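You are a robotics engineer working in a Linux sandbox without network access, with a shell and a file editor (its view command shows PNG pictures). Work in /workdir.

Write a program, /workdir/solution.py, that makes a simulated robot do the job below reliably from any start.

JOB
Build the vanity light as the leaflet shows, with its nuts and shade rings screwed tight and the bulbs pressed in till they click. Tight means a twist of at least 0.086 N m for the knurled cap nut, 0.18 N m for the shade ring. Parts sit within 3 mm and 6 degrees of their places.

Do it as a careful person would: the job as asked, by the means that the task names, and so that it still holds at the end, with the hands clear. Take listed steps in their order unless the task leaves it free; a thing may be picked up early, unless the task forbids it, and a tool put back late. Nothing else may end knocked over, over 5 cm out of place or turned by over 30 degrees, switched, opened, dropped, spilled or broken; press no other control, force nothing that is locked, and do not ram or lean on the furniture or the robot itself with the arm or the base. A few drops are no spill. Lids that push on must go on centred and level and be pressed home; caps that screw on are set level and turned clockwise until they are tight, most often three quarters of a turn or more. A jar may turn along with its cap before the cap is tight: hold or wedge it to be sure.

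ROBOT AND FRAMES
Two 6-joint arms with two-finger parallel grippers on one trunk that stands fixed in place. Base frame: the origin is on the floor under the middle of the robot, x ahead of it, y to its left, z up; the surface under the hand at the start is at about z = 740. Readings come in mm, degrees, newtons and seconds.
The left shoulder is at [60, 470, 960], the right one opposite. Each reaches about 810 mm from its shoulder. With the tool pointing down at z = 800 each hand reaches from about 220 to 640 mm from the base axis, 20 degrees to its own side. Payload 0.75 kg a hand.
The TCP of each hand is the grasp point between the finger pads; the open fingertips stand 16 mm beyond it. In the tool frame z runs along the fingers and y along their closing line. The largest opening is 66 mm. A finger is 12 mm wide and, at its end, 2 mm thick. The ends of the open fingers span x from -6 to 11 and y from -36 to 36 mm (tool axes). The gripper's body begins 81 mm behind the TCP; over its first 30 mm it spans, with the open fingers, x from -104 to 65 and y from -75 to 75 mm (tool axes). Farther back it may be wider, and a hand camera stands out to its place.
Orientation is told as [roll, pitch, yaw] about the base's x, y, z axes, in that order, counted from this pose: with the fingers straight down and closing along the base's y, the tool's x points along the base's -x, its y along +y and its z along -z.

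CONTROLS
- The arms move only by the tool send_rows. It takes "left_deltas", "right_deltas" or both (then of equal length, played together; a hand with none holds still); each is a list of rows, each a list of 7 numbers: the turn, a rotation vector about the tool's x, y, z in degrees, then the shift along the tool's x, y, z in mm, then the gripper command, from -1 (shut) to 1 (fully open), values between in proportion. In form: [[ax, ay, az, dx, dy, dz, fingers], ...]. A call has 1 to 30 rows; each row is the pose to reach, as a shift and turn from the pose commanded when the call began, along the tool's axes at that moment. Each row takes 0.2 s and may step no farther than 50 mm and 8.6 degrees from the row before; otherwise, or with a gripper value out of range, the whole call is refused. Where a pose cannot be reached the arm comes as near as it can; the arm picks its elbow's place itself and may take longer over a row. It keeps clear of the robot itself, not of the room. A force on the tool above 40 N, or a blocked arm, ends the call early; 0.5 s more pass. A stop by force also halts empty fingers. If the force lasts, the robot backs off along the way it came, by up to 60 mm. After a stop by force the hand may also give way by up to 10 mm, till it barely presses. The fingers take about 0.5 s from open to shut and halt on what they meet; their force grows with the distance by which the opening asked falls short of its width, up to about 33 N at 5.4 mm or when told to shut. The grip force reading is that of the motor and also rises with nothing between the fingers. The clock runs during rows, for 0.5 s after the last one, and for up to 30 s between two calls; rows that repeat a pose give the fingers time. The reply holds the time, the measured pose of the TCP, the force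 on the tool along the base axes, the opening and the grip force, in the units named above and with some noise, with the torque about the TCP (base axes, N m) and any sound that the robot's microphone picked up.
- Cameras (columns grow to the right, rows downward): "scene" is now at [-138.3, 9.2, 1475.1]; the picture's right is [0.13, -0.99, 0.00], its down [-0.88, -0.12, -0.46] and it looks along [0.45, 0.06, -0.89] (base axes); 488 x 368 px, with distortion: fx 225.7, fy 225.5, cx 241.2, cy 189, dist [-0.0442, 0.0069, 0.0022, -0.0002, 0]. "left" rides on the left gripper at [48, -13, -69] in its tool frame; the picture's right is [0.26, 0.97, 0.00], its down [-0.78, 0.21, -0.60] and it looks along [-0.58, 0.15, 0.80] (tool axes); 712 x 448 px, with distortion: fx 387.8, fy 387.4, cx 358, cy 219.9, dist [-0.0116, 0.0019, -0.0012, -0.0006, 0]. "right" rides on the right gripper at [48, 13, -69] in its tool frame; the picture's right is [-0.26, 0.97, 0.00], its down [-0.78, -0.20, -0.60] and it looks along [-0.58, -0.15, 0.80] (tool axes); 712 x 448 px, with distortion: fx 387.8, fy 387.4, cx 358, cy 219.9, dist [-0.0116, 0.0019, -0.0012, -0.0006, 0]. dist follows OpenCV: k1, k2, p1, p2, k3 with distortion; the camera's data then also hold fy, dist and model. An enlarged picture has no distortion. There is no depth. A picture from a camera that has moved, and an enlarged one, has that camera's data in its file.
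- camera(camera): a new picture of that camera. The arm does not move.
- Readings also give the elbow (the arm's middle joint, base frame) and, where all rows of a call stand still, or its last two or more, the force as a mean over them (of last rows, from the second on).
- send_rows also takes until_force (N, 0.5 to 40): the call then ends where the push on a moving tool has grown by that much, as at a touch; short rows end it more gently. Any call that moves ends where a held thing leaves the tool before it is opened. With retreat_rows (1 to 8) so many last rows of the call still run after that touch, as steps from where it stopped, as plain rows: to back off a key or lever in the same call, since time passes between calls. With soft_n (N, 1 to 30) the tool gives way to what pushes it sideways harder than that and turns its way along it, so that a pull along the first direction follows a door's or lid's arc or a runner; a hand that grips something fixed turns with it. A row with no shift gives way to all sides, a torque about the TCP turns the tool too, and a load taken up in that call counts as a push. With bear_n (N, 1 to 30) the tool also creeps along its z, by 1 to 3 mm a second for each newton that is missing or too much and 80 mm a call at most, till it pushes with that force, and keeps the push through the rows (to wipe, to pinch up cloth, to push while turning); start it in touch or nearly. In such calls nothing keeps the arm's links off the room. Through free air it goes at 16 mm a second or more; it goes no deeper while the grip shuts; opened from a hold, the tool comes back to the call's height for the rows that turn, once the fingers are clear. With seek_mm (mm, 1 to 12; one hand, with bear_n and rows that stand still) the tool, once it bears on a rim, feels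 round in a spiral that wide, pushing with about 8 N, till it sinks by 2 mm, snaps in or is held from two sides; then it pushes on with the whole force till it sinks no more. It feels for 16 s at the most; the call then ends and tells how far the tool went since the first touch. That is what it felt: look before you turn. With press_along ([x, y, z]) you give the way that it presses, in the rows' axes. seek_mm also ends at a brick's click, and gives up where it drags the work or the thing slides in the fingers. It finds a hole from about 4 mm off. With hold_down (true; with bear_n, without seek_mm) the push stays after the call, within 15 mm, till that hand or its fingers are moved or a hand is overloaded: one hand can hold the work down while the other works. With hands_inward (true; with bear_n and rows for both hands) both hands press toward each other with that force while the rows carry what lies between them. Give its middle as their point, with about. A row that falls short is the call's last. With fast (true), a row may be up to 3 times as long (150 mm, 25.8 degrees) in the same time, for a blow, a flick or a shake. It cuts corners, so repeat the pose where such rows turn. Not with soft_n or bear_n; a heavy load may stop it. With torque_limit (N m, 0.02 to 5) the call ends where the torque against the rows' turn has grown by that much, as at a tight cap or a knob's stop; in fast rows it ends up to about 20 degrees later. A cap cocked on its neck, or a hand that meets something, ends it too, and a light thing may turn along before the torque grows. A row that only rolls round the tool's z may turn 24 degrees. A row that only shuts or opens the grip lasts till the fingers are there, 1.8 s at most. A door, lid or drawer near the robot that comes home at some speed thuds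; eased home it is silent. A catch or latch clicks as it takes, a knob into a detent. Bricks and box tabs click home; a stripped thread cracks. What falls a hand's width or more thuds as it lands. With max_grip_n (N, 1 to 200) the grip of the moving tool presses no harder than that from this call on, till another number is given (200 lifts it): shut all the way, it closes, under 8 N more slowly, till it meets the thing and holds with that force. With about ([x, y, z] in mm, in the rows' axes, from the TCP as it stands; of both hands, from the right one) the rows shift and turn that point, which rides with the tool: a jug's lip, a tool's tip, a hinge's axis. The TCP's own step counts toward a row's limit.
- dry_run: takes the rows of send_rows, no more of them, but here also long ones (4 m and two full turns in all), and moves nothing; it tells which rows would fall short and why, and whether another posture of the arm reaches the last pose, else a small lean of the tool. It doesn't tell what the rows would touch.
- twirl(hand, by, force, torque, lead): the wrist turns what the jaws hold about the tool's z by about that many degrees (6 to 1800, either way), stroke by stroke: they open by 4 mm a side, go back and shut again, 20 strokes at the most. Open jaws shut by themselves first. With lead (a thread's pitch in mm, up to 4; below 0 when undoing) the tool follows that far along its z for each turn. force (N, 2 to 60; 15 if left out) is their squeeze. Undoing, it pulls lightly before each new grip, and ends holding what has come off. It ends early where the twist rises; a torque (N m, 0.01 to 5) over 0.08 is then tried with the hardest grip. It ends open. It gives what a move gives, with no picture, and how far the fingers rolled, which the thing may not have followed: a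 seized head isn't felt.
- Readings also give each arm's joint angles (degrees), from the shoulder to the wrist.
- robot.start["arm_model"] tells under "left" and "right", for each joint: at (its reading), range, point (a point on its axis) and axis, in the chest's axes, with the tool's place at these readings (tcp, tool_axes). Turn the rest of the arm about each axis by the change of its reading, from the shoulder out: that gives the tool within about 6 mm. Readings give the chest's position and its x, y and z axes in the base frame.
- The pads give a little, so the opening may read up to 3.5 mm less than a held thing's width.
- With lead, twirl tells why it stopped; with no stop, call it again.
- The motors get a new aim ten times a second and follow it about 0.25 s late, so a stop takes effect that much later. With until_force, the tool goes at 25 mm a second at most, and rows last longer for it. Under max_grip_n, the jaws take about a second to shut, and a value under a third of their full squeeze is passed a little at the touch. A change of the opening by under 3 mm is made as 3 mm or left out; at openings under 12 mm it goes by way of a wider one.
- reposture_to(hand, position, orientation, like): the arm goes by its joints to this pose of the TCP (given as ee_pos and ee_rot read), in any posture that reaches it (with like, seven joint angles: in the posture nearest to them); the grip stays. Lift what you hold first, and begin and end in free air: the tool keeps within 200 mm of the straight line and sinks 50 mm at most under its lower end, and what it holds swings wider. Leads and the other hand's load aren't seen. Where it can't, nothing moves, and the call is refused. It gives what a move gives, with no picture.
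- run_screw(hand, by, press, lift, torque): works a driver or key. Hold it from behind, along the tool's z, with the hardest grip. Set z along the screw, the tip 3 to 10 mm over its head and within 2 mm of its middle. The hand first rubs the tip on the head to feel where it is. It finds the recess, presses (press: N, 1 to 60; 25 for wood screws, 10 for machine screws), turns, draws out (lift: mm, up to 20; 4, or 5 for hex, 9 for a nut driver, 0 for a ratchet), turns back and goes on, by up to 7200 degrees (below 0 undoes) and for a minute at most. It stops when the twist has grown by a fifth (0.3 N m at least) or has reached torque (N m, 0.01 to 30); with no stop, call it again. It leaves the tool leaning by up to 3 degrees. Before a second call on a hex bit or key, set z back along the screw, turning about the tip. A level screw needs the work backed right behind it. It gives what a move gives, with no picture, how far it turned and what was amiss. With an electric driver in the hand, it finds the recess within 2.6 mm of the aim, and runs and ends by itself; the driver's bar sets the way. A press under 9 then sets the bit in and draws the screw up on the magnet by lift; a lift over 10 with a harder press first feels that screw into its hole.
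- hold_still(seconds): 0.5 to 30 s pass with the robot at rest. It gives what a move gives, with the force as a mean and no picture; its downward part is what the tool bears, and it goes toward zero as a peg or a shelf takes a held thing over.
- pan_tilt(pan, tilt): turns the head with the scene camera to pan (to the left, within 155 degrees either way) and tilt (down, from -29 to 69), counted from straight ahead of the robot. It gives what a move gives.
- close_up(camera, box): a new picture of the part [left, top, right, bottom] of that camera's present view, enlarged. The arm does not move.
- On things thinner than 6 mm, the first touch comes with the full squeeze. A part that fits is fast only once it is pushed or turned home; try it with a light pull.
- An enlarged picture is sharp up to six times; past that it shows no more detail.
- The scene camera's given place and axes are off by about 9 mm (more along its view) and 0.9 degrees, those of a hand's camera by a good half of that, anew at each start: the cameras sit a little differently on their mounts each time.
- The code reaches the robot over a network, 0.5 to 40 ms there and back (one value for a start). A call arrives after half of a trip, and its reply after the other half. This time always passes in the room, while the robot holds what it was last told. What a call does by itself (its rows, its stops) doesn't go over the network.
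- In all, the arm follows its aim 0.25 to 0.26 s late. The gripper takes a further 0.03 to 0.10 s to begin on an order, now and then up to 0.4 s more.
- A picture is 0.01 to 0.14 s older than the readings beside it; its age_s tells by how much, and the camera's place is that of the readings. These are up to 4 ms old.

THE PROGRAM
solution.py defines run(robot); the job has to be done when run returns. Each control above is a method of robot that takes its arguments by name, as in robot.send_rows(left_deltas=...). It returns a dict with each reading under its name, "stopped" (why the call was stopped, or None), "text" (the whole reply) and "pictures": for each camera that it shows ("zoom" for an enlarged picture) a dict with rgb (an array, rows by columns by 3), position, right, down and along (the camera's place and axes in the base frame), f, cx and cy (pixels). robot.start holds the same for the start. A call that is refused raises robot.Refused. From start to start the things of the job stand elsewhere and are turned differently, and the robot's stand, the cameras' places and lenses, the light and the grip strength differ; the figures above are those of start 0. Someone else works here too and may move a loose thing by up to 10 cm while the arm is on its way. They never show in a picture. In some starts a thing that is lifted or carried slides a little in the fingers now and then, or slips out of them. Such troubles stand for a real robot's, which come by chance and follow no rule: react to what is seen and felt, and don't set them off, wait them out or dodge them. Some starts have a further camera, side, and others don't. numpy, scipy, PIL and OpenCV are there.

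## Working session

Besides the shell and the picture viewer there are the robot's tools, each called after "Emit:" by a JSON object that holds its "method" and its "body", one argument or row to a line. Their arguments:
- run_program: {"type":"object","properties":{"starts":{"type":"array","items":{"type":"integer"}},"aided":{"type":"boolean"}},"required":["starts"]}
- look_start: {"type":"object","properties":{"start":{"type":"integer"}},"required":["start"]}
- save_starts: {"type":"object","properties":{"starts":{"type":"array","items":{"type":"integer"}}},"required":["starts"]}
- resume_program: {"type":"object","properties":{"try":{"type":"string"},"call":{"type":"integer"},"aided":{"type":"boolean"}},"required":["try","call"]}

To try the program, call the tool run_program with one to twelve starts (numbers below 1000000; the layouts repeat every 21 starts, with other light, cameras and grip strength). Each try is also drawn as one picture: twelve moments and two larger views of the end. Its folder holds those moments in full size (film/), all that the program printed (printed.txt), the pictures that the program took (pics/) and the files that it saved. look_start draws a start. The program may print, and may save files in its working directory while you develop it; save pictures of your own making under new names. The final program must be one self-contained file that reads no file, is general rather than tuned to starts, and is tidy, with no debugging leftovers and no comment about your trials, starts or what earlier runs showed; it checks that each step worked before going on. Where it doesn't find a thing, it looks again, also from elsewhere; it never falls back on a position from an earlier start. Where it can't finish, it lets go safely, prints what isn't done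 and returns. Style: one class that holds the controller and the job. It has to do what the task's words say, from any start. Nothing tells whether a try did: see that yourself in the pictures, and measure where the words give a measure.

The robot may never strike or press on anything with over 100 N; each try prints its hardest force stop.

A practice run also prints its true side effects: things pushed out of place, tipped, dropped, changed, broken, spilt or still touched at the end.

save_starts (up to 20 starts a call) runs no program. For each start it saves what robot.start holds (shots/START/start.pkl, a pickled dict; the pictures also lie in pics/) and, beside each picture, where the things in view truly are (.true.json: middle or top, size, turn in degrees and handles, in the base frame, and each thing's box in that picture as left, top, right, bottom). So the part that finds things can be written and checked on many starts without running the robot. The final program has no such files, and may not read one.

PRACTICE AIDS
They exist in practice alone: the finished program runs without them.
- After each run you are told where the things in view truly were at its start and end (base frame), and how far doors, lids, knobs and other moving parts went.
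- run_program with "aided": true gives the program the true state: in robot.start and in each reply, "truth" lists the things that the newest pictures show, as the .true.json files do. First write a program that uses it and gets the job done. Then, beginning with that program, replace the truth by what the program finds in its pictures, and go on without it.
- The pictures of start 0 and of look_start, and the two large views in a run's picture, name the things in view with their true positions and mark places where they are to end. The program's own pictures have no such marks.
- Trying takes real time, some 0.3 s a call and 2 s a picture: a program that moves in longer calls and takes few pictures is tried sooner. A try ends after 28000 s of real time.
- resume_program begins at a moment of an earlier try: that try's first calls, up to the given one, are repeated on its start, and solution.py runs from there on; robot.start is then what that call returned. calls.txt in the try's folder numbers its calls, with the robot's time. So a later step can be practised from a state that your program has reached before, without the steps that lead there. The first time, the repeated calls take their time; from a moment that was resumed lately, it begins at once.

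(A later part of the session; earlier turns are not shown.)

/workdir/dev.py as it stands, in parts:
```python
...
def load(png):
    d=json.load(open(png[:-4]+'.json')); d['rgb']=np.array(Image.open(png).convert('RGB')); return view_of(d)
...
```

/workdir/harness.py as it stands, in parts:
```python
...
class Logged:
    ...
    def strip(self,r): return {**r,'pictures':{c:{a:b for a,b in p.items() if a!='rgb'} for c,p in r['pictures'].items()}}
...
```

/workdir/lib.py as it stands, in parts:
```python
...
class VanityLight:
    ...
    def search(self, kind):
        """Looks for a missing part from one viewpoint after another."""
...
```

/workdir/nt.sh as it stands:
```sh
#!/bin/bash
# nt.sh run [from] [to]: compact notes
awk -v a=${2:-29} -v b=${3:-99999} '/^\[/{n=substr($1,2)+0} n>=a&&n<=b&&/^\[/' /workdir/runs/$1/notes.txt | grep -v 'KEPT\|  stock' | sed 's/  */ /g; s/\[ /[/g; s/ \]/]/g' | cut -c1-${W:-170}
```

```bash
cd /workdir && cp -r runs/027_start105/notes.txt /tmp/n105.txt; W=175 ./nt.sh 027_start105 355 545 | grep -v "KEPT\|settle\|calib\|ease\|fixture hidden" | cut -c1-175 | head -120
```

```text
[355 500.5] PICK gasket left cost 5.1 grip 1 [330.24 125.81 749.] lean 0 d 438 q456 [-4. 45. 2.] to 0.0
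[357 501.8] part 0.76 0.79 n116 [2.86 2.87 2.17] axis [0. -0.01 1.] z 751.2
[359 504.0] gap 8.2 high 0.7
[360 505.3] DELIVER gasket cost 1.2 0.0 lean 10 d 491 q456 [7. 61. 4.]
[362 507.2] load 0.82 n106 [2.05 0.53 1.02 1.14 -1.02 0.02] at [4.51 -20.37 14.76] gap 8.2
[364 509.7] tipped [-0.72 -0.57 80.21] gap 8.2 tips 81.6
[365 510.4] drawn [-0.62 1.11 77.87] gap 8.2
[369 514.0] seat 0.65 0.67 n109 [-0.61 -1.67 71.35] tilt 32.8 want 55.5
[369 514.0] TRUE [431.0, 152.0, 824.0] tilt 36 est-true [1.4 1.5 -2.]
[369 514.0] HITCH the gasket is not seen on its seat
[369 514.0] PICK gasket left cost 15.7 grip 11 [432.99 154.42 820.35] lean 16 d 510 q456 [-20. 70. -77.] to [423.37 448.12]
[371 516.7] part 0.72 0.75 n184 [-1. 0.96 3.] axis [-0.31 -0.5 0.8] z 823.3
[374 520.3] gap 49.6 high -1.1
[380 525.6] STOPPED send_rows stopped in row 3 (left hand): the held thing left the tool; the commanded pose is now the measured one
[381 527.1] FORGET gasket [431.55 156.52 858.45]
[381 527.1] TRUE [427.0, 153.0, 824.0] tilt 44 est-true [3.9 2.5 36.]
[381 527.1] HITCH the gasket slipped out of the fingers
[381 527.1] SEARCH gasket [430.89 155.52 860.05] 0
[382 528.6] UNSURE [-0.14 0.81 0.61 0.22 0.02 0.29]
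[385 530.4] seat 0.19 0.54 n27 [0.7 1.03 52.69] tilt 2.9 want 55.5
[385 530.4] TRUE [427.0, 153.0, 824.0] tilt 44 est-true [5.9 -135.3 -20.3]
[385 530.4] seat 0.65 0.65 n79 [-2.99 -2.18 71.15] tilt 33.3 want 55.5
[385 530.4] TRUE [427.0, 153.0, 824.0] tilt 44 est-true [2.9 2.5 -2.2]
[385 530.4] seat 0.31 0.58 n76 [-3.76 -2.32 64.03] tilt 1.5 want 55.5
[385 530.4] TRUE [427.0, 153.0, 824.0] tilt 44 est-true [2.8 141.3 -9.]
[385 530.4] SEARCH gasket [430.89 155.52 860.05] 0.7
[387 533.1] seat 0.05 0.65 n15 [0.73 -0.69 77.92] tilt 25.4 want 55.5
[387 533.1] TRUE [427.0, 153.0, 824.0] tilt 44 est-true [5.4 -136.5 4.7]
[387 533.1] seat 0.56 0.72 n52 [-3.25 -1.44 71.59] tilt 28.4 want 55.5
[387 533.1] TRUE [427.0, 153.0, 824.0] tilt 44 est-true [2.5 3. -1.6]
[387 533.1] seat 0.31 0.56 n66 [-2.32 -2.43 59.13] tilt 1.4 want 55.5
[387 533.1] TRUE [427.0, 153.0, 824.0] tilt 44 est-true [4.3 141.1 -13.9]
[387 533.1] SEARCH gasket [430.89 155.52 860.05] -0.7
[389 536.4] seat 0.18 0.44 n50 [-0.87 1.43 61.89] tilt 25.7 want 55.5
[389 536.4] TRUE [427.0, 153.0, 824.0] tilt 44 est-true [4.4 -134.1 -11.3]
[389 536.4] seat 0.61 0.61 n90 [-2.19 -2.02 70.76] tilt 36.1 want 55.5
[389 536.4] TRUE [427.0, 153.0, 824.0] tilt 44 est-true [2.6 1.4 -2.6]
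[389 536.4] seat 0.00 0.00 n0 [-3.83 0.87 78.69] tilt 0.0 want 55.5
[389 536.4] TRUE [427.0, 153.0, 824.0] tilt 44 est-true [2.8 144.5 5.7]
[389 536.4] fallen gasket [427.25 155.75 825.92] 0.74 0.75 new 0.31 tilt 44
[389 536.4] fallen gasket [429.05 161.15 820.72] 0.48 0.51 new 0.25 tilt 10
[389 536.4] fallen gasket [393.57 246.99 775.39] 0.37 0.38 new 0.28 tilt 69
[389 536.4] fallen gasket [600.99 11.6 771.81] 0.32 0.58 new 0.81 tilt 46
[389 536.4] fallen gasket [397. 255.78 763.55] 0.31 0.43 new 0.28 tilt 67
[389 536.4] fallen gasket [437.13 227.53 798.73] 0.30 0.33 new 0.35 tilt 40
[389 536.4] fallen gasket [390.25 222.39 786.77] 0.30 0.30 new 0.25 tilt 64
[389 536.4] fallen gasket [399.85 239.19 788.81] 0.25 0.35 new 0.44 tilt 42
[389 536.4] SEARCH gasket [333.15 271.15 749.] 0
[391 542.5] seat 0.20 0.42 n29 [-0.08 0.81 53.29] tilt 4.2 want 55.5
[391 542.5] TRUE [427.0, 153.0, 824.0] tilt 44 est-true [5. -135.3 -19.7]
[391 542.5] seat 0.57 0.57 n63 [-1.37 -1.59 70.78] tilt 32.6 want 55.5
[391 542.5] TRUE [427.0, 153.0, 824.0] tilt 44 est-true [3.5 2. -2.5]
[391 542.5] seat 0.34 0.57 n42 [-1.4 0.15 55.7] tilt 6.2 want 55.5
[391 542.5] TRUE [427.0, 153.0, 824.0] tilt 44 est-true [5.1 143.9 -17.3]
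[391 542.5] SEARCH gasket [334.08 31.16 749.] 0
[393 545.8] seat 0.27 0.54 n42 [-0.92 1.18 54.16] tilt 4.5 want 55.5
[393 545.8] TRUE [427.0, 153.0, 824.0] tilt 44 est-true [4.2 -135. -18.8]
[393 545.8] seat 0.53 0.65 n50 [-1.86 0.25 68.35] tilt 26.2 want 55.5
[393 545.8] TRUE [427.0, 153.0, 824.0] tilt 44 est-true [3.4 3.4 -4.9]
[393 545.8] seat 0.06 0.49 n21 [0.06 -2.24 53.3] tilt 3.2 want 55.5
[393 545.8] TRUE [427.0, 153.0, 824.0] tilt 44 est-true [6.6 141.3 -19.7]
[393 545.8] SEARCH gasket [613.14 272.24 749.] 0
[395 549.1] seat 0.00 0.00 n0 [0. 0. 55.5] tilt 0.0 want 55.5
[395 549.1] TRUE [427.0, 153.0, 824.0] tilt 44 est-true [5.2 -136.3 -17.5]
[395 549.1] seat 0.00 0.00 n0 [0. 0. 55.5] tilt 0.0 want 55.5
[395 549.1] TRUE [427.0, 153.0, 824.0] tilt 44 est-true [5.9 3.7 -17.5]
[395 549.1] seat 0.00 0.00 n0 [0. -0. 55.5] tilt 0.0 want 55.5
[395 549.1] TRUE [427.0, 153.0, 824.0] tilt 44 est-true [6.6 143.7 -17.5]
[395 549.1] SEARCH gasket [614.08 32.24 749.] 0
[397 551.4] seat 0.15 0.48 n26 [-1.82 1.67 58.43] tilt 2.5 want 55.5
[397 551.4] TRUE [427.0, 153.0, 824.0] tilt 44 est-true [3.4 -134.6 -14.6]
[397 551.4] seat 0.44 0.65 n50 [-0.65 0.01 78.11] tilt 25.6 want 55.5
[397 551.4] TRUE [427.0, 153.0, 824.0] tilt 44 est-true [6.2 3.6 4.9]
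[397 551.4] seat 0.00 0.00 n0 [0. 0. 55.5] tilt 0.0 want 55.5
[397 551.4] TRUE [427.0, 153.0, 824.0] tilt 44 est-true [6.8 143.6 -17.5]
[397 551.4] SEARCH gasket [332.21 511.15 749.] 0
[399 555.3] seat 0.00 0.00 n0 [0. 0. 55.5] tilt 0.0 want 55.5
[399 555.3] TRUE [427.0, 153.0, 824.0] tilt 44 est-true [5.2 -136.3 -17.5]
[399 555.3] seat 0.00 0.00 n0 [0. 0. 55.5] tilt 0.0 want 55.5
[399 555.3] TRUE [427.0, 153.0, 824.0] tilt 44 est-true [6. 3.7 -17.5]
[399 555.3] seat 0.00 0.00 n0 [0. 0. 55.5] tilt 0.0 want 55.5
[399 555.3] TRUE [427.0, 153.0, 824.0] tilt 44 est-true [6.8 143.6 -17.5]
[399 555.3] SEARCH gasket [335.01 -208.84 749.] 0
[401 558.5] UNSURE [0.22 0.75 0.05 0.75 -0.27 -0.57]
[404 560.2] seat 0.23 0.60 n29 [0.11 -0.59 51.77] tilt 2.9 want 55.5
[404 560.2] TRUE [427.0, 153.0, 824.0] tilt 44 est-true [5.4 -136.5 -21.2]
[404 560.2] seat 0.35 0.55 n18 [-1.92 0.77 69.8] tilt 27.2 want 55.5
[404 560.2] TRUE [427.0, 153.0, 824.0] tilt 44 est-true [3.3 5. -3.4]
[404 560.2] seat 0.00 0.00 n0 [0. -0. 55.5] tilt 0.0 want 55.5
[404 560.2] TRUE [427.0, 153.0, 824.0] tilt 44 est-true [6.9 144.2 -17.5]
[404 560.2] SEARCH gasket [612.21 512.24 749.] 0
[407 564.6] seat 0.00 0.00 n0 [-0. 0. 55.5] tilt 0.0 want 55.5
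[407 564.6] TRUE [427.0, 153.0, 824.0] tilt 44 est-true [5.3 -135.8 -17.5]
[407 564.6] seat 0.00 0.00 n0 [0. -0. 55.5] tilt 0.0 want 55.5
[407 564.6] TRUE [427.0, 153.0, 824.0] tilt 44 est-true [6.1 4.2 -17.5]
[407 564.6] seat 0.00 0.00 n0 [0. -0. 55.5] tilt 0.0 want 55.5
[407 564.6] TRUE [427.0, 153.0, 824.0] tilt 44 est-true [6.9 144.2 -17.5]
[407 564.6] SEARCH gasket [615.01 -207.75 749.] 0
[410 568.2] seat 0.00 0.00 n0 [-0. 0. 55.5] tilt 0.0 want 55.5
[410 568.2] TRUE [427.0, 153.0, 824.0] tilt 44 est-true [5.3 -135.8 -17.5]
[410 568.2] seat 0.00 0.00 n0 [0. -0. 55.5] tilt 0.0 want 55.5
[410 568.2] TRUE [427.0, 153.0, 824.0] tilt 44 est-true [6.1 4.2 -17.5]
[410 568.2] seat 0.00 0.00 n0 [0. -0. 55.5] tilt 0.0 want 55.5
[410 568.2] TRUE [427.0, 153.0, 824.0] tilt 44 est-true [6.9 144.2 -17.5]
[410 568.2] SEARCH gasket [331.28 751.15 749.] 0
[413 571.8] seat 0.00 0.00 n0 [-0. 0. 55.5] tilt 0.0 want 55.5
[413 571.8] TRUE [427.0, 153.0, 824.0] tilt 44 est-true [5.3 -135.8 -17.5]
[413 571.8] seat 0.00 0.00 n0 [0. -0. 55.5] tilt 0.0 want 55.5
[413 571.8] TRUE [427.0, 153.0, 824.0] tilt 44 est-true [6.1 4.2 -17.5]
[413 571.8] seat 0.00 0.00 n0 [0. -0. 55.5] tilt 0.0 want 55.5
[413 571.8] TRUE [427.0, 153.0, 824.0] tilt 44 est-true [6.9 144.2 -17.5]
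[413 571.8] SEARCH gasket [335.95 -448.84 749.] 0
[416 574.7] seat 0.00 0.00 n0 [-0. 0. 55.5] tilt 0.0 want 55.5
[416 574.7] TRUE [427.0, 153.0, 824.0] tilt 44 est-true [5.3 -135.8 -17.5]
[416 574.7] seat 0.00 0.00 n0 [0. -0. 55.5] tilt 0.0 want 55.5
[416 574.7] TRUE [427.0, 153.0, 824.0] tilt 44 est-true [6.1 4.2 -17.5]
[416 574.7] seat 0.00 0.00 n0 [0. -0. 55.5] tilt 0.0 want 55.5
[416 574.7] TRUE [427.0, 153.0, 824.0] tilt 44 est-true [6.9 144.2 -17.5]
[416 574.7] SEARCH gasket [611.28 752.24 749.] 0
[419 578.1] seat 0.00 0.00 n0 [-0. 0. 55.5] tilt 0.0 want 55.5
```

```bash
cd /workdir && W=175 ./nt.sh 027_start105 420 600 | grep -v "KEPT\|settle\|calib\|ease\|fixture hidden" | cut -c1-150 | head -90
```

```text
[422 581.5] seat 0.00 0.00 n0 [-0. 0. 55.5] tilt 0.0 want 55.5
[422 581.5] TRUE [427.0, 153.0, 824.0] tilt 44 est-true [5.3 -135.8 -17.5]
[422 581.5] seat 0.00 0.00 n0 [0. -0. 55.5] tilt 0.0 want 55.5
[422 581.5] TRUE [427.0, 153.0, 824.0] tilt 44 est-true [6.1 4.2 -17.5]
[422 581.5] seat 0.00 0.00 n0 [0. -0. 55.5] tilt 0.0 want 55.5
[422 581.5] TRUE [427.0, 153.0, 824.0] tilt 44 est-true [6.9 144.2 -17.5]
[422 581.5] HITCH a gasket was not found
[422 581.5] PICK gasket left cost 19.1 grip 1 [574.33 277.98 753.91] lean 1 d 547 q456 [-4. 62. 5.] to [330.47 211.48]
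[425 588.5] part 0.80 0.80 n150 [-2.47 0.43 3.88] axis [-0.01 0.01 1.] z 757.8
[425 588.5] PICK gasket left cost 19.0 grip 1 [571.85 278.41 757.79] lean 10 d 532 q456 [7. 58. 101.] to [330.47 211.48]
[427 590.8] part 0.85 0.85 n134 [0.71 -0.36 0.25] axis [-0.02 -0.01 1.] z 758.0
[431 595.4] gap 49.6 high -1.3
[437 600.7] DELIVER gasket cost 19.8 [423.01 449.55] lean 10 d 403 q456 [-3. 50. 6.]
[440 604.1] put down [-0.11 0.06 5.76 0.01 0.24 -0.06]
[442 606.3] PICK gasket left cost 5.1 grip 1 [422.9 449.62 749.] lean 0 d 366 q456 [-4. 36. 1.] to 0.0
[444 607.5] part 0.73 0.79 n108 [0.38 -3.86 1.75] axis [-0. -0.02 1.] z 750.7
[446 609.8] gap 8.8 high 0.2
[447 611.1] DELIVER gasket cost 1.8 0.0 lean 10 d 492 q456 [7. 62. 4.]
[449 613.6] load 0.77 n109 [1.13 0.3 1.13 2.28 -0.47 -0.17] at [4.58 -20.6 14.37] gap 8.5
[455 619.2] tipped [0.02 -1.14 83.54] gap 8.8 tips 85.0
[456 619.9] drawn [-0.07 -1.08 83.51] gap 8.8
[460 623.0] seat 0.42 0.57 n64 [-0.68 -0.39 66.76] tilt 18.5 want 55.5
[460 623.0] TRUE [421.0, 149.0, 822.0] tilt 46 est-true [11.8 7.7 -4.3]
[462 624.4] POST gasket 0.0 left lean 0 d 498 q456 [-4. 65. 49.]
[466 630.4] pushed to 54.8 want 59.5 [-5.9, 3.2, 9.9]
[467 631.7] HITCH the gasket was not felt on its seat
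[469 632.6] POST gasket 0.0 left lean 0 d 495 q456 [-4. 65. 45.]
[470 632.6] seat 0.37 0.48 n85 [2.34 0.72 52.94] tilt 2.9 want 55.5
[470 632.6] TRUE [402.0, 150.0, 790.0] tilt 78 est-true [33.3 7.9 13.9]
[470 632.6] PICK gasket left cost 20.1 grip 0 [574.37 197.9 753.94] lean 11 d 546 q456 [2. 53. -30.] to [330.33 223.36]
[472 634.9] part 0.76 0.76 n168 [-2.14 0.41 3.5] axis [-0. -0. 1.] z 757.4
[472 634.9] PICK gasket left cost 19.6 grip 1 [572.24 198.31 757.44] lean 10 d 543 q456 [2. 55. 148.] to [423.01 449.45]
[474 637.9] part 0.86 0.86 n133 [1.66 0.17 0.88] axis [-0.02 0. 1.] z 758.3
[478 642.5] gap 48.3 high -0.8
[482 646.8] DELIVER gasket cost 19.2 [422.78 449.56] lean 10 d 403 q456 [-3. 50. 6.]
[485 650.5] put down [-0.28 0.21 6.94 -0.12 -0.07 0.05]
[487 652.8] PICK gasket left cost 5.1 grip 1 [422.51 449.77 749.] lean 0 d 366 q456 [-4. 36. 1.] to 140.0
[489 653.8] part 0.74 0.78 n113 [-0.62 0.32 2.09] axis [-0. -0.03 1.] z 751.1
[491 656.1] gap 8.8 high -0.0
[492 657.4] DELIVER gasket cost 2.1 140.0 lean 10 d 420 q456 [8. 54. -3.]
[494 659.8] load 0.78 n118 [1.86 0.33 1.38 2.59 -0.6 -0.11] at [4.79 -20.57 14.39] gap 8.8
[497 662.9] tipped [-1.71 138.34 80.09] gap 8.8 tips 81.6
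[498 663.6] drawn [0.36 140.19 79.63] gap 8.8
[502 666.8] seat 0.70 0.91 n66 [-0.94 0.55 58.42] tilt 1.6 want 55.5
[502 666.8] TRUE [433.0, 295.0, 807.0] tilt 0 est-true [-0.3 3.1 2.4]
[502 666.8] SEARCH gasket [430.89 155.52 860.05] 0
[504 668.3] seat 0.18 0.54 n27 [0.62 0.97 52.6] tilt 2.9 want 55.5
[504 668.3] TRUE [402.0, 150.0, 790.0] tilt 78 est-true [30.9 -131.5 13.6]
[504 668.3] SEARCH gasket [430.89 155.52 860.05] 0.7
[506 671.0] seat 0.06 0.59 n17 [0.44 -0.74 77.3] tilt 25.2 want 55.5
[506 671.0] TRUE [402.0, 150.0, 790.0] tilt 78 est-true [30.8 -132.5 38.1]
[506 671.0] SEARCH gasket [430.89 155.52 860.05] -0.7
[508 674.0] seat 0.21 0.46 n37 [0.12 1.35 53.34] tilt 3.5 want 55.5
[508 674.0] TRUE [402.0, 150.0, 790.0] tilt 78 est-true [30.4 -131.2 14.3]
[508 674.0] fallen gasket [360.87 154.89 766.11] 0.84 0.85 new 0.76 tilt 21
[508 674.0] PICK gasket left cost 3.4 grip 9 [361.57 154.95 764.24] lean 2 d 451 q456 [-2. 50. 129.] to -140.0
[510 680.7] part 0.79 0.79 n133 [1.14 -1.93 -5.3] axis [-0.33 0.01 0.94] z 758.9
[512 682.9] gap 8.5 high -2.7
[513 684.2] DELIVER gasket cost 6.5 -140.0 lean 22 d 516 q456 [4. 43. 7.]
[515 686.9] load 0.75 n139 [2.07 0.33 0.06 11.96 6.44 0.33] at [4.61 -20.57 12.21] gap 8.5
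[515 686.9] HITCH the gasket lies otherwise in the fingers
[515 686.9] DELIVER gasket cost 5.3 -140.0 lean 34 d 498 q456 [33. 41. -30.]
[517 688.9] load 0.72 n134 [-0.04 0.01 0.1 1.21 -0.12 1.7] at [4.56 -20.56 12.31] gap 8.2
[521 693.0] tipped [-0.92 -140.98 82.05] gap 8.2 tips 82.1
[522 693.8] drawn [-0.71 -141.22 81.7] gap 8.2
[526 697.1] seat 0.73 0.77 n105 [-1.01 0.22 72.98] tilt 26.3 want 55.5
[526 697.1] TRUE [431.0, 14.0, 823.0] tilt 153 est-true [0. 2.8 0.8]
[528 698.6] POST gasket -140.0 left lean 1 d 592 q456 [-4. 85. -47.]
[530 703.0] pushed to 58.9 want 59.5 [4.8, -4.5, 17.7]
[533 706.0] POST gasket -140.0 left lean 1 d 588 q456 [-4. 84. 45.]
[534 706.0] seat 0.75 0.75 n125 [0.51 0.48 57.07] tilt 1.6 want 55.5
[534 706.0] TRUE [431.0, 15.0, 807.0] tilt 180 est-true [2. 3.2 1.1]
[534 706.0] PICK ring left cost 15.0 grip 8 [563.26 14.56 748.02] lean 35 d 555 q456 [-2. 27. -3.] to [330.84 92.83]
[536 708.7] part 0.82 0.82 n207 [-2.82 2.47 0.84] axis [-0. 0. 1.] z 748.9
[538 711.4] gap 43.9 high -2.0
[539 712.7] DELIVER ring cost 10.6 [330.84 92.83] lean 34 d 486 q456 [32. 66. -128.]
[541 715.7] load 0.88 n278 [0.25 0.1 -0.22 0.1 0.25 -0.06] at [5.71 0.13 21.25] gap 43.9
[542 717.0] put down [-0.96 1.08 0.72 -0.13 0.27 0.04]
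[544 719.2] PICK shade left cost 1.5 grip 0 [554.52 511.64 751.15] lean 18 d 456 q456 [19. 48. -4.] to 0.0
[546 722.2] part 0.83 0.83 n141 [0.69 0.33 -2.27] axis [-0.01 -0. 1.] z 748.9
[548 724.6] gap 3.1 high 0.2
[549 725.9] DELIVER shade cost 0.8 0.0 lean 18 d 466 q456 [17. 58. -5.]
[551 728.4] load 0.68 n125 [-2.28 -3.7 0.59 1.57 1.53 0.21] at [1.01 43.33 56.97] gap 2.7
[556 733.1] lower to 74.0: 72.6 [-0.76 1.53] [-0.1, -1.6, 2.0]
[557 734.0] lower to 64.0: 64.1 [-0.32 0.64] [-1.5, 0.5, 2.4]
[558 735.0] lower to 58.5: 58.7 [-0.13 -1.01] [0.3, 0.4, 2.7]
[560 737.2] PICK shade left cost 1.6 grip 0 [324.85 525.05 750.74] lean 17 d 386 q456 [2. 58. -77.] to 140.0
[562 739.6] part 0.82 0.82 n143 [-0.31 -0.4 -1.27] axis [0.01 -0. 1.] z 749.5
[564 742.0] gap 2.7 high -0.2
[565 743.3] DELIVER shade cost 0.9 140.0 lean 18 d 363 q456 [20. 44. 2.]
```

```bash
cd /workdir && cat > gs.py <<'E'
import glob,re,sys
for f in sorted(sum((glob.glob(f'runs/{r}_*/notes.txt') for r in sys.argv[1:]),[])):
    L=[re.sub(r'\s+',' ',l.strip()) for l in open(f)]
    for i,l in enumerate(L):
        if ' tipped ' in l:
            dl=next(x for x in L[i::-1] if 'DELIVER' in x); ld=next(x for x in L[i::-1] if ' load ' in x)
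            dr=next(x for x in L[i:] if ' drawn ' in x); k=next((k for k in range(i,len(L)) if ' seat ' in L[k]),None)
            if k is None: continue
            v=lambda s:[float(x) for x in re.search(r'\[([^\]]*)\]',s.split(']',1)[1]).group(1).split()]
            y=float(dl.split()[6]); t=v(l); d=v(dr); t[1]-=y; d[1]-=y
            s=L[k].split(); tt=re.search(r'tilt (\d+)',L[k+1]) if 'TRUE' in L[k+1] else None
            print(f.split('/')[1][-3:],dl.split()[0][1:],'y%4d'%y,' '.join(dl.split()[7:9]),dl.split('q456')[1].replace('.',''),'tip %.1f %.1f %.1f'%tuple(t),'draw %.1f %.1f %.1f'%tuple(d),'| w',s[3],s[4],s[5],'z %.1f'%v(L[k])[2],'tilt',s[s.index('tilt')+1],tt.group(1) if tt else '')
E
python3 gs.py 024 027; W=150 ./nt.sh 027_start105 371 381 | grep "ease\|settle\|gap"; W=150 ./nt.sh 027_start114 352 385 | grep -v "KEPT\|calib\|hidden"
```

```text
t63 295 y   0 lean 10  [ 7 63 4] tip -1.3 -2.4 80.4 draw -0.6 1.6 80.0 | w 0.66 0.84 n70 z 59.0 tilt 1.6 0
t63 327 y 140 lean 10  [ 8 54 -3] tip 0.1 -1.4 81.9 draw 0.2 0.4 81.0 | w 0.67 0.88 n66 z 59.2 tilt 1.2 0
t63 358 y-140 lean 22  [ 4 47 7] tip -2.4 0.4 77.2 draw 0.4 0.2 77.4 | w 0.33 0.85 n21 z 57.2 tilt 0.6 0
t66 278 y 140 lean 10  [-11 61 2] tip 0.2 2.3 79.5 draw -0.4 -1.0 79.1 | w 0.85 0.85 n127 z 58.2 tilt 2.1 0
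t66 313 y   0 lean 14  [ -6 55 -16] tip 0.8 3.2 78.6 draw -0.0 -0.6 78.9 | w 0.76 0.76 n123 z 58.4 tilt 6.0 0
t66 349 y-140 lean 23  [ 4 48 15] tip 0.6 -1.9 77.6 draw -0.6 0.2 77.0 | w 0.72 0.82 n80 z 58.0 tilt 2.4 0
t69 288 y   0 lean 10  [ 8 65 -2] tip -0.4 -1.5 82.3 draw 0.6 0.9 82.5 | w 0.78 0.78 n120 z 59.0 tilt 2.9 0
t69 320 y 140 lean 10  [ 9 56 1] tip -0.8 -1.9 82.2 draw 0.5 0.3 81.5 | w 0.56 0.56 n147 z 71.4 tilt 10.9 16
t69 366 y-140 lean 22  [ 4 46 134] tip 0.1 0.9 79.2 draw 0.2 0.1 79.1 | w 0.78 0.78 n126 z 58.2 tilt 0.9 0
t71 281 y   0 lean 10  [ 6 62 3] tip -1.3 -1.2 80.9 draw 0.1 -0.7 80.6 | w 0.76 0.76 n128 z 75.0 tilt 22.4 22
t71 320 y 140 lean 10  [ 7 55 -5] tip -0.6 -1.6 80.4 draw -1.7 1.0 79.5 | w 0.74 0.74 n134 z 74.7 tilt 28.0 23
t71 363 y-140 lean 22  [ 5 49 9] tip 0.6 -1.7 77.3 draw 0.8 -1.1 76.5 | w 0.65 0.65 n168 z 73.6 tilt 21.7 22
t72 271 y   0 lean 10  [-9 69 1] tip 0.7 2.6 80.9 draw 0.8 -1.1 81.2 | w 0.62 0.62 n176 z 73.2 tilt 7.9 18
t72 314 y 140 lean 10  [-10 60 -2] tip 0.4 2.2 79.8 draw -0.5 -0.8 79.0 | w 0.82 0.82 n133 z 57.9 tilt 0.4 0
t72 364 y-140 lean 22  [ -6 48 -137] tip -2.0 -0.9 80.3 draw 0.5 1.0 79.3 | w 0.84 0.84 n112 z 61.1 tilt 16.0 180
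t74 231 y-140 lean 10  [-11 57 3] tip 0.8 2.9 79.7 draw -1.2 -0.3 79.2 | w 0.68 0.68 n117 z 57.4 tilt 6.3 0
t74 287 y   0 lean 10  [13 48 2] tip -0.6 -2.3 81.5 draw -0.7 -1.9 81.5 | w 0.52 0.52 n164 z 76.2 tilt 33.4 38
t74 321 y   0 lean 10  [-13 49 3] tip 0.9 3.0 80.8 draw -1.2 -0.9 81.0 | w 0.76 0.76 n128 z 57.9 tilt 1.5 0
t74 374 y 140 lean 10  [-12 47 4] tip 0.2 3.1 80.0 draw -0.5 -0.8 79.5 | w 0.80 0.80 n126 z 57.2 tilt 2.8 0
t82 283 y   0 lean 10  [ 9 58 -1] tip -1.0 -2.4 81.7 draw -0.2 0.8 81.5 | w 0.83 0.85 n103 z 59.2 tilt 3.0 0
t82 316 y 140 lean 10  [10 51 4] tip 0.2 -2.0 82.2 draw 0.8 0.5 81.8 | w 0.66 0.80 n75 z 57.9 tilt 0.4 0
t82 350 y-140 lean 14  [ 9 57 -1] tip -1.7 -1.7 80.0 draw -0.3 -0.2 79.2 | w 0.71 0.87 n76 z 57.6 tilt 0.4 0
105 360 y   0 lean 10  [ 7 61 4] tip -0.7 -0.6 80.2 draw -0.6 1.1 77.9 | w 0.65 0.67 n109 z 71.3 tilt 32.8 36
105 447 y   0 lean 10  [ 7 62 4] tip 0.0 -1.1 83.5 draw -0.1 -1.1 83.5 | w 0.42 0.57 n64 z 66.8 tilt 18.5 46
105 492 y 140 lean 10  [ 8 54 -3] tip -1.7 -1.7 80.1 draw 0.4 0.2 79.6 | w 0.70 0.91 n66 z 58.4 tilt 1.6 0
105 515 y-140 lean 34  [ 33 41 -30] tip -0.9 -1.0 82.0 draw -0.7 -1.2 81.7 | w 0.73 0.77 n105 z 73.0 tilt 26.3 153
109 281 y   0 lean 10  [ 9 69 -4] tip -1.1 -2.0 81.1 draw 0.0 0.9 81.6 | w 0.69 0.75 n90 z 58.1 tilt 4.8 0
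109 314 y 140 lean 10  [10 58 -2] tip -0.1 -1.3 81.5 draw -1.2 0.9 80.2 | w 0.74 0.77 n99 z 58.6 tilt 2.2 0
109 346 y-140 lean 23  [ -5 48 -19] tip 0.0 1.7 75.2 draw 0.5 0.8 74.9 | w 0.82 0.82 n128 z 73.0 tilt 22.1 22
111 281 y   0 lean 10  [ 8 66 -1] tip -1.0 -2.5 81.1 draw 0.3 0.4 80.1 | w 0.76 0.76 n147 z 74.2 tilt 20.4 20
111 321 y 140 lean 10  [ 9 57 2] tip -0.3 -0.7 81.6 draw 0.4 0.7 80.9 | w 0.77 0.80 n102 z 58.1 tilt 0.6 0
111 356 y-140 lean 36  [36 48 79] tip -0.5 1.6 79.5 draw 0.1 -0.9 77.3 | w 0.84 0.84 n149 z 75.5 tilt 29.4 18
112 316 y 140 lean 10  [ 6 63 -1] tip -1.2 -1.5 81.3 draw 0.7 0.8 81.8 | w 0.65 0.81 n72 z 57.5 tilt 1.7 0
112 351 y-140 lean 10  [ -6 63 -39] tip -1.9 -0.1 79.0 draw 0.8 0.2 78.8 | w 0.81 0.81 n102 z 59.7 tilt 2.6 0
112 386 y   0 lean 14  [ 1 58 22] tip -1.8 -0.9 79.2 draw -0.3 -0.5 79.3 | w 0.52 0.81 n50 z 56.9 tilt 0.4 0
113 357 y   0 lean 9  [ 5 64 2] tip -1.1 -2.3 82.9 draw -0.3 2.1 82.5 | w 0.63 0.75 n79 z 57.5 tilt 0.6 0
113 388 y 140 lean 10  [ 7 54 -5] tip -1.2 -1.9 81.1 draw 0.6 0.8 81.5 | w 0.67 0.88 n67 z 58.2 tilt 1.9 0
113 424 y-140 lean 22  [ 6 50 8] tip 1.1 -1.8 77.3 draw -0.5 0.7 76.9 | w 0.72 0.74 n103 z 56.3 tilt 5.2 0
114 263 y   0 lean 10  [-9 71 1] tip 0.7 2.0 79.4 draw -0.6 -0.8 79.3 | w 0.78 0.78 n120 z 58.2 tilt 1.4 0
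114 302 y 140 lean 10  [-10 61 -1] tip 0.8 2.9 78.8 draw -0.4 -1.4 78.2 | w 0.80 0.80 n116 z 57.5 tilt 1.8 0
114 343 y-140 lean 34  [35 47 66] tip -1.2 2.1 77.8 draw -0.2 -0.1 77.6 | w 0.82 0.84 n110 z 75.5 tilt 32.1 24
114 381 y-140 lean 15  [ -3 64 144] tip 1.9 1.0 77.4 draw 0.7 -0.0 74.3 | w 0.70 0.78 n87 z 58.4 tilt 3.5 0
115 283 y-140 lean 10  [10 71 -2] tip -1.8 -2.2 81.3 draw -0.7 1.6 80.7 | w 0.88 0.88 n98 z 56.7 tilt 2.4 0
115 319 y   0 lean 10  [11 58 -2] tip -0.2 -2.0 82.9 draw -1.9 0.5 81.9 | w 0.82 0.82 n145 z 75.2 tilt 7.7 22
115 359 y 140 lean 10  [12 52 5] tip -0.0 -1.9 81.3 draw -0.3 1.0 80.9 | w 0.84 0.84 n97 z 58.2 tilt 3.5 0
124 266 y   0 lean 10  [ 9 59 -1] tip -1.4 -1.7 81.3 draw 0.7 -0.5 81.9 | w 0.74 0.74 n130 z 73.8 tilt 20.6 21
124 307 y 140 lean 10  [10 50 3] tip -0.4 -1.8 83.7 draw -1.2 1.2 82.6 | w 0.81 0.87 n94 z 57.8 tilt 3.9 0
124 338 y-140 lean 14  [-13 56 -0] tip 1.2 2.0 78.5 draw -0.8 0.2 77.5 | w 0.69 0.69 n113 z 59.6 tilt 4.0 0
[372 518.0] settle [-0.85 -0.68 0.8 0.04 0.21 0.]
[374 520.3] gap 49.6 high -1.1
[374 520.3] ease [0. 0. 0.]
[375 521.0] ease [0.17 -0.65 1.57]
[376 521.7] ease [0.2 -0.09 4.4]
[377 522.4] ease [-0.42 -0.27 7.3]
[378 523.1] ease [-1.27 0.4 7.62]
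[379 523.9] ease [-0. 0.55 10.71]
[355 492.9] seat 0.82 0.84 n110 [-1.46 0.89 75.45] tilt 32.1 want 55.5
[355 492.9] TRUE [493.0, 60.0, 823.0] tilt 24 est-true [0.7 -0.7 3.1]
[355 492.9] HITCH the gasket is not seen on its seat
[355 492.9] PICK gasket left cost 20.8 grip 1 [494.54 58.68 824.45] lean 22 d 525 q456 [5. 46. -8.] to [382.32 387.86]
[357 495.3] part 0.74 0.74 n152 [1.28 -0.17 -1.54] axis [-0.29 0.16 0.94] z 822.9
[357 495.3] PICK gasket left cost 20.7 grip 0 [495.82 58.51 822.91] lean 20 d 537 q456 [8. 51. -1.] to [382.61 209.75]
[359 496.7] part 0.71 0.71 n160 [-0.06 -0.24 -0.43] axis [-0.33 0.16 0.93] z 822.5
[360 498.0] settle [0.23 -0.54 1.15 -0.09 -0.55 -0.19]
[362 500.4] gap 48.8 high -0.4
[362 500.4] ease [0. 0. 0.]
[363 501.2] ease [-0.02 -0.01 1.6]
[364 501.9] ease [0.18 0.05 5.4]
[365 502.7] ease [-1.82 0.72 7.29]
[366 503.4] ease [-0.78 0.18 10.11]
[367 504.6] ease [0.86 -1.74 18.37]
[368 505.8] DELIVER gasket cost 20.5 [382.28 387.91] lean 0 d 337 q456 [1. 34. 2.]
[371 509.2] put down [2.12 0.87 8.65 -0.06 0.09 -0.02]
[373 511.9] PICK gasket left cost 6.9 grip 7 [384.4 388.78 749.] lean 20 d 406 q456 [-2. 61. -9.] to -140.0
[375 513.1] part 0.67 0.75 n101 [-2.47 1.01 1.27] axis [-0.01 -0.01 1.] z 750.3
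[376 514.4] settle [-2.76 0.42 -1.19 0.22 0.25 -0.04]
[377 515.2] settle [0.77 0.13 -1.45 0.08 -0.56 0.04]
[378 516.1] gap 7.9 high 1.3
[379 517.5] DELIVER gasket cost 1.8 -140.0 lean 23 d 533 q456 [8. 48. 136.]
[381 520.9] load 0.78 n121 [-0.28 0.15 2.12 1.22 11.52 1.14] at [1.97 -20.76 17.6] gap 7.9
[381 520.9] HITCH the gasket lies otherwise in the fingers
[381 520.9] DELIVER gasket cost 5.2 -140.0 lean 15 d 565 q456 [-3. 64. 144.]
[383 522.3] load 0.71 n123 [-0.01 -0.18 0.44 5.93 1.24 -0.09] at [1.96 -20.93 18.05] gap 7.9
[384 523.8] settle [3.01 0.21 -0.49 -0.18 -0.4 -0.1]
[385 524.5] settle [0.31 -1.43 1.58 -0.41 0.33 -0.06]
```

```bash
cd /workdir && cat > gp.py <<'E'
import pickle,sys
st,L=pickle.load(open(f'runs/{sys.argv[1]}/log.pkl','rb'))
for n in range(int(sys.argv[2]),int(sys.argv[3])+1):
    name,k,r,s=L[n-1]; a=sys.argv[4] if len(sys.argv)>4 else 'left'
    print(n,name,{x:y for x,y in k.items() if 'deltas' not in x and x not in('position','orientation')},'gap',r[a+'_finger_gap'],'F',r[a+'_grasp_force'],r[a+'_ee_pos'],r[a+'_force'],[(t['centre'],t['tilt']) for t in r.get('truth') or [] if 'gasket' in t['name'] and t['centre'][2]>775][:1])
E
python3 gp.py 027_start105 373 381; python3 gp.py 027_start114 361 368;  W=150 ./nt.sh 024_start74 292 325 | grep -v "KEPT\|calib\|hidden\|settle"
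```

```text
373 send_rows {} gap 63.2 F 0.1 [437.6, 157.6, 840.4] [2.0, -0.9, 3.7] [([431.0, 152.0, 824.0], 36)]
374 send_rows {'max_grip_n': 200} gap 49.6 F 24.8 [437.5, 157.7, 839.9] [5.4, -1.4, 10.7] [([430.0, 152.0, 824.0], 36)]
375 send_rows {'max_grip_n': 200} gap 49.6 F 24.7 [437.7, 157.1, 841.5] [7.5, -4.0, -2.7] [([430.0, 152.0, 825.0], 36)]
376 send_rows {'max_grip_n': 200} gap 49.6 F 25.1 [437.6, 157.6, 844.3] [6.3, -4.1, -3.7] [([430.0, 152.0, 828.0], 37)]
377 send_rows {'max_grip_n': 200} gap 49.6 F 24.4 [436.9, 157.4, 847.2] [6.9, -5.2, -3.8] [([430.0, 152.0, 831.0], 37)]
378 send_rows {'max_grip_n': 200} gap 49.6 F 25.3 [436.1, 158.0, 847.5] [3.2, -2.5, -4.4] [([429.0, 153.0, 831.0], 37)]
379 send_rows {'max_grip_n': 200} gap 49.6 F 25.1 [437.2, 158.2, 850.6] [5.2, -3.2, -3.8] [([430.0, 153.0, 834.0], 37)]
380 send_rows {'max_grip_n': 200} gap 0.0 F 19.7 [436.5, 158.6, 875.1] [2.2, -1.5, 1.3] [([427.0, 153.0, 824.0], 44)]
381 hold_still {'seconds': 1.0} gap 0.0 F 19.5 [436.4, 158.7, 875.0] [1.4, -2.1, 0.0] [([427.0, 153.0, 824.0], 44)]
361 send_rows {} gap 62.9 F 0.0 [492.6, 60.1, 834.0] [-4.3, 3.9, 1.8] [([494.0, 199.0, 807.0], 0)]
362 send_rows {'max_grip_n': 200} gap 48.8 F 32.5 [492.2, 59.7, 833.8] [-5.5, 5.7, 2.7] [([494.0, 199.0, 807.0], 0)]
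363 send_rows {'max_grip_n': 200} gap 48.8 F 33.1 [492.2, 59.7, 835.4] [-0.1, -1.2, -4.6] [([494.0, 199.0, 807.0], 0)]
364 send_rows {'max_grip_n': 200} gap 48.8 F 33.3 [492.4, 59.8, 839.2] [4.5, -5.7, -4.8] [([494.0, 199.0, 807.0], 0)]
365 send_rows {'max_grip_n': 200} gap 48.8 F 32.8 [490.5, 60.5, 841.1] [-0.5, -1.1, -4.9] [([494.0, 199.0, 807.0], 0)]
366 send_rows {'max_grip_n': 200} gap 48.8 F 32.7 [491.5, 60.0, 843.9] [-0.2, 0.4, -4.9] [([494.0, 199.0, 807.0], 0)]
367 send_rows {'max_grip_n': 200} gap 23.8 F 32.3 [493.0, 58.2, 852.1] [0.2, -2.1, -4.6] [([494.0, 199.0, 807.0], 0)]
368 send_rows {'max_grip_n': 200} gap 23.5 F 32.6 [493.8, 57.3, 878.9] [-0.7, 0.3, -3.5] [([494.0, 199.0, 807.0], 0)]
[293 424.1] tipped [-0.64 -2.29 81.45] gap 7.5 tips 83.0
[294 424.8] drawn [-0.65 -1.86 81.52] gap 7.5
[298 427.7] seat 0.52 0.52 n164 [-0.99 -0.54 76.24] tilt 33.4 want 55.5
[298 427.7] TRUE [441.0, 349.0, 824.0] tilt 38 est-true [-8.3 2.1 2.9]
[298 427.7] HITCH the gasket is not seen on its seat
[298 427.7] PICK gasket left cost 15.8 grip 11 [432.11 352. 825.24] lean 16 d 371 q456 [-21. 42. -109.] to [322.92 184.98]
[300 430.6] part 0.70 0.70 n182 [1.11 -0.61 -1.8] axis [0.34 -0.5 0.8] z 823.4
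[303 434.4] gap 48.9 high -1.1
[303 434.4] ease [0. 0. 0.]
[304 435.2] ease [-0.47 -0.02 1.48]
[305 435.9] ease [-1.07 -0.2 2.68]
[306 436.6] ease [-0.23 0.47 4.19]
[307 437.3] ease [0.23 -0.61 5.82]
[308 438.0] ease [-0.93 -0.84 7.25]
[309 438.8] ease [0.87 0.22 10.09]
[310 439.6] ease [1.44 0.46 12.73]
[311 441.3] DELIVER gasket cost 14.8 [322.92 185.01] lean 35 d 512 q456 [1. 86. 2.]
[314 445.3] put down [1.36 -2.01 0.66 -0.32 -0.4 -0.18]
[316 447.5] PICK gasket left cost 5.1 grip 0 [324.29 183. 749.] lean 0 d 391 q456 [-0. 37. 0.] to 0.0
[318 449.1] part 0.86 0.86 n186 [-5.19 5.29 2.42] axis [0.01 0. 1.] z 751.4
[320 451.5] gap 7.5 high 1.1
[321 452.8] DELIVER gasket cost 0.8 0.0 lean 10 d 398 q456 [-13. 49. 3.]
[323 454.8] load 0.74 n168 [-0.12 -0.74 1.42 -0.2 -1.36 -0.01] at [4.61 20.15 15.45] gap 7.5
```

```bash
cd /workdir && W=140 ./nt.sh 027_start105 48 160 | grep -v "KEPT\|hidden\|grip .* twist\|seek\|felt" | cut -c1-140 | head -100
```

```text
[50 55.9] part 0.76 0.76 n57 [-5.22 -8.3 -1.79] axis [0.01 -0.01 1.] z 747.2
[51 57.6] settle [1.31 -2.69 0.26 -0.2 0.11 -0.21]
[52 58.3] settle [1.53 -2.69 0.17 -0.19 0.03 -0.26]
[53 59.0] settle [1.63 -2.59 0.17 -0.19 0.03 -0.26]
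[54 59.7] settle [1.63 -2.49 0.17 -0.19 0.03 -0.26]
[55 60.6] gap 15.6 high -0.4
[56 62.0] DELIVER nut cost 5.0 -70.0 lean 35 d 559 q456 [9. 34. -13.]
[58 65.1] load 0.81 n46 [-2.18 0.14 0.86 -0.15 1.2 0.11] at [3.67 0.16 20.46] gap 15.6
[58 65.1] calib 0.40 n227 chi 29 [-1. -25.92 -5.95 1.21 -3.23 0.21] fixture [-9.98 -20.53 -1.11]
[59 66.5] settle [-2.04 -3.02 -7.95 -0.51 0.73 -0.21]
[60 67.2] settle [-1.76 -3.29 -7.81 -0.51 0.28 -0.21]
[61 67.9] settle [-1.39 -2.79 -7.47 -0. 0.38 -0.65]
[62 68.6] settle [-1.33 -2.2 -7.27 0.43 0.79 -0.8]
[62 68.6] HITCH the hand did not get to its place
[62 68.6] DELIVER nut cost 3.4 -70.0 lean 36 d 540 q456 [-30. 34. 49.]
[63 69.9] UNSURE [0.13 -0.06 0.08 -1.24 -0.39 1.11]
[66 71.6] load 0.85 n46 [-0.3 -0.21 1.18 0.19 0.66 -0.14] at [3.37 -0.06 21.64] gap 16.0
[66 71.6] fixture not seen 0.30 n403
[68 73.7] calib 0.56 n301 chi 10 [1.07 3.66 0.53 0.62 0.17 0.21] fixture [-1.48 3.42 0.56]
[68 73.7] DELIVER nut cost 3.7 -70.0 lean 37 d 538 q456 [-31. 32. 50.]
[70 75.4] load 0.82 n48 [0.23 -0.06 0.17 -0.28 0.24 0.21] at [3.6 -0.12 21.8] gap 16.0
[70 75.4] fixture not seen 0.34 n299
[71 76.6] settle [0.59 1.56 2.26 -0.06 -0.13 0.23]
[72 77.4] settle [-0.37 0.24 3.03 -0. 0.38 -0.22]
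[73 78.3] lower to 42.0: 46.0 [0.28 -68.28] [-5.7, -10.8, 5.9]
[74 86.2] > send_rows the right tool went since the first touch: [-4.6, 8.4, -0.1]
[74 86.2] sought 45.9 [-4.05 -59.81]
[75 87.4] UNSURE [0.55 0.11 -0.62 -0.97 -0.13 0.96]
[75 87.4] HITCH the nut did not go onto its post
[75 87.4] DELIVER nut cost 3.8 -70.0 lean 37 d 538 q456 [-32. 32. 51.]
[76 88.3] UNSURE [0.13 -0.12 -0.17 -0.82 -0.4 0.67]
[79 90.1] load 0.82 n48 [0.03 0.09 -0.17 0.07 -0.03 -0.05] at [3.63 -0.03 21.64] gap 16.0
[79 90.1] fixture not seen 0.28 n406
[80 91.3] settle [0.52 1.17 1.46 0.29 -0.23 0.48]
[81 92.0] settle [0.73 0.77 2.17 0.17 -0.19 0.31]
[82 92.7] settle [-0.18 1.02 2.84 0.28 0.25 0.15]
[83 93.4] settle [0.05 0.04 3.16 0.05 0.32 -0.19]
[84 94.3] lower to 42.0: 45.9 [0.38 -69.01] [-4.6, -5.3, 6.1]
[85 102.2] > send_rows the right tool went since the first touch: [-4.9, 8.3, -0.1]
[85 102.2] sought 46.3 [-4.31 -60.77]
[86 103.3] UNSURE [0.1 -0.15 -0.27 -1.02 -0.17 0.8]
[86 103.3] HITCH the nut did not go onto its post
[86 103.3] DELIVER nut cost 3.8 -70.0 lean 37 d 538 q456 [-32. 32. 51.]
[87 104.2] UNSURE [0.14 -0.11 -0.31 -0.64 -0.31 0.51]
[90 106.0] load 0.82 n48 [0.05 -0.03 0.1 0.06 0.7 -0.02] at [3.68 -0.06 21.74] gap 16.0
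[90 106.0] fixture not seen 0.25 n363
[91 107.2] settle [1.12 0.98 2.79 0.17 -0.41 0.08]
[92 107.9] settle [0.86 0.8 4.87 0.19 -0.28 -0.06]
[93 108.6] settle [-0.03 0.05 -1.97 -0.22 0.07 0.02]
[94 109.7] lower to 42.0: 45.9 [0.61 -69.75] [-5.3, -9.7, 5.9]
[95 117.4] > send_rows the right tool went since the first touch: [-4.5, 8.4, 0.0]
[95 117.4] sought 46.1 [-3.66 -60.69]
[96 118.5] UNSURE [0.32 -0.19 -0.35 -0.72 -0.61 0.72]
[96 118.5] HITCH the nut did not go onto its post
[96 118.5] DELIVER nut cost 4.0 -70.0 lean 38 d 536 q456 [-33. 32. 52.]
[97 119.4] UNSURE [0.33 0.22 -1.07 -0.26 0.4 0.07]
[100 121.2] load 0.84 n48 [-0.06 -0.06 -0.06 0.02 -0.48 -0.01] at [3.61 -0.12 21.68] gap 16.0
[100 121.2] fixture not seen 0.25 n184
[101 122.4] settle [-1.33 1.94 1.86 0.1 -0.25 0.6]
[102 123.1] settle [-0.13 1.25 3.19 -0.46 -0.87 0.66]
[103 123.8] settle [0.54 0.37 3.83 -0.85 -0.99 0.64]
[104 124.7] lower to 42.0: 45.9 [0.91 -69.72] [-4.8, -9.6, 5.6]
[105 132.6] > send_rows the right tool went since the first touch: [-4.7, 8.3, -0.1]
[105 132.6] sought 46.2 [-3.34 -60.9]
[106 133.7] UNSURE [0.57 -0.42 0.21 -1.17 -0.67 0.91]
[106 133.7] HITCH the nut did not go onto its post
[106 133.7] DELIVER nut cost 0.0 [323.98 -270.] lean 38 d 198 q456 [-162. 28. 172.]
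[107 136.3] UNSURE [0.15 1.21 -0.03 -4.75 1.56 3.42]
[110 138.1] load 0.83 n45 [-0.32 0.02 0.36 0.1 -0.27 -0.08] at [3.29 -0.1 22.04] gap 15.6
[111 139.4] put down [4.98 3.55 9.43 1.01 -1.17 0.04]
[113 142.9] PICK nut right cost 5.4 grip 7 [328.96 -266.45 749.] lean 35 d 460 q456 [1. 77. -5.] to -70.0
[115 145.4] part 0.48 0.63 n36 [-23.25 -23.35 10.01] axis [0.57 0.82 0.01] z 759.0
[115 145.4] PICK nut right cost 8.3 grip 12 [305.71 -289.8 759.01] lean 42 d 447 q456 [-6. 80. -12.] to -70.0
[117 146.6] part 0.47 0.47 n65 [3.29 -1.91 -2.44] axis [0.41 0.91 0.01] z 756.6
[117 146.6] PICK nut right cost 9.1 grip 11 [308.99 -291.72 756.57] lean 43 d 449 q456 [-6. 82. 153.] to -70.0
[119 149.4] part 0.81 0.81 n68 [6.02 11.89 0.86] axis [-0. 0. 1.] z 757.4
[119 149.4] PICK nut right cost 5.4 grip 7 [315.01 -279.83 757.43] lean 35 d 440 q456 [0. 75. -5.] to -70.0
[121 152.0] part 0.77 0.78 n53 [-1.52 -0.01 2.5] axis [0.01 0.01 1.] z 759.9
[122 153.5] settle [-1. 0.62 1.55 0.07 -0.08 -0.05]
[123 154.4] gap 16.7 high -2.3
[124 155.8] DELIVER nut cost 3.8 -70.0 lean 35 d 543 q456 [-25. 35. -135.]
[126 158.8] load 0.84 n53 [-2.84 0.04 0.22 -0.49 -0.47 -0.34] at [-1.69 0.05 18.24] gap 16.7
[126 158.8] calib 0.52 n325 chi 91 [7.67 13.06 8.64 -0.8 -0.81 -1.34] fixture [9.28 11.99 -1.71]
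[127 160.2] settle [0.91 3.96 0.69 0.26 -0.21 -0.03]
[128 160.9] settle [-0.93 -1.2 -1.99 -0.94 0.36 -0.28]
[129 161.6] settle [0.63 0.05 -0.9 -0.86 -0.27 0.36]
[130 162.5] lower to 42.0: 52.5 [1.57 -67.21] [-4.9, -6.4, 7.4]
[131 163.6] HITCH the nut did not go onto its post
[131 163.6] DELIVER nut cost 5.4 -70.0 lean 36 d 551 q456 [20. 31. 148.]
[133 168.4] load 0.82 n56 [-0.18 0.17 0.42 -0.46 0.29 -0.33] at [-1.87 0.21 18.66] gap 16.7
[133 168.4] calib 0.64 n215 chi 40 [-6.03 5.62 3.27 0.34 1.38 1.88] fixture [-10.36 2.29 2.39]
[134 170.0] settle [0.65 2.18 2.88 0.23 -0.06 -0.07]
[135 170.7] settle [0.85 1.25 3.16 -0.07 -0.3 0.28]
[136 171.4] settle [0.92 0.74 3.67 -0.12 -0.45 0.37]
[137 172.1] settle [1. -0.4 3.42 -0.36 -0.21 0.37]
[138 173.0] lower to 42.0: 43.9 [0.43 -69.56] [-6.8, -7.8, 3.9]
[143 180.8] calib 0.61 n158 chi 10 [5.14 -6.67 -0.88 -0.19 -0.26 -0.45] fixture [5.75 -3.62 -0.31]
[143 180.8] POST nut -70.0 left lean 0 d 544 q456 [-4. 68. -160.]
[144 182.0] settle [0.84 -0.74 2.09 -0.24 -0.17 -0.17]
[145 182.8] settle [0.7 -1.66 3.99 -0.29 -0.31 -0.25]
```

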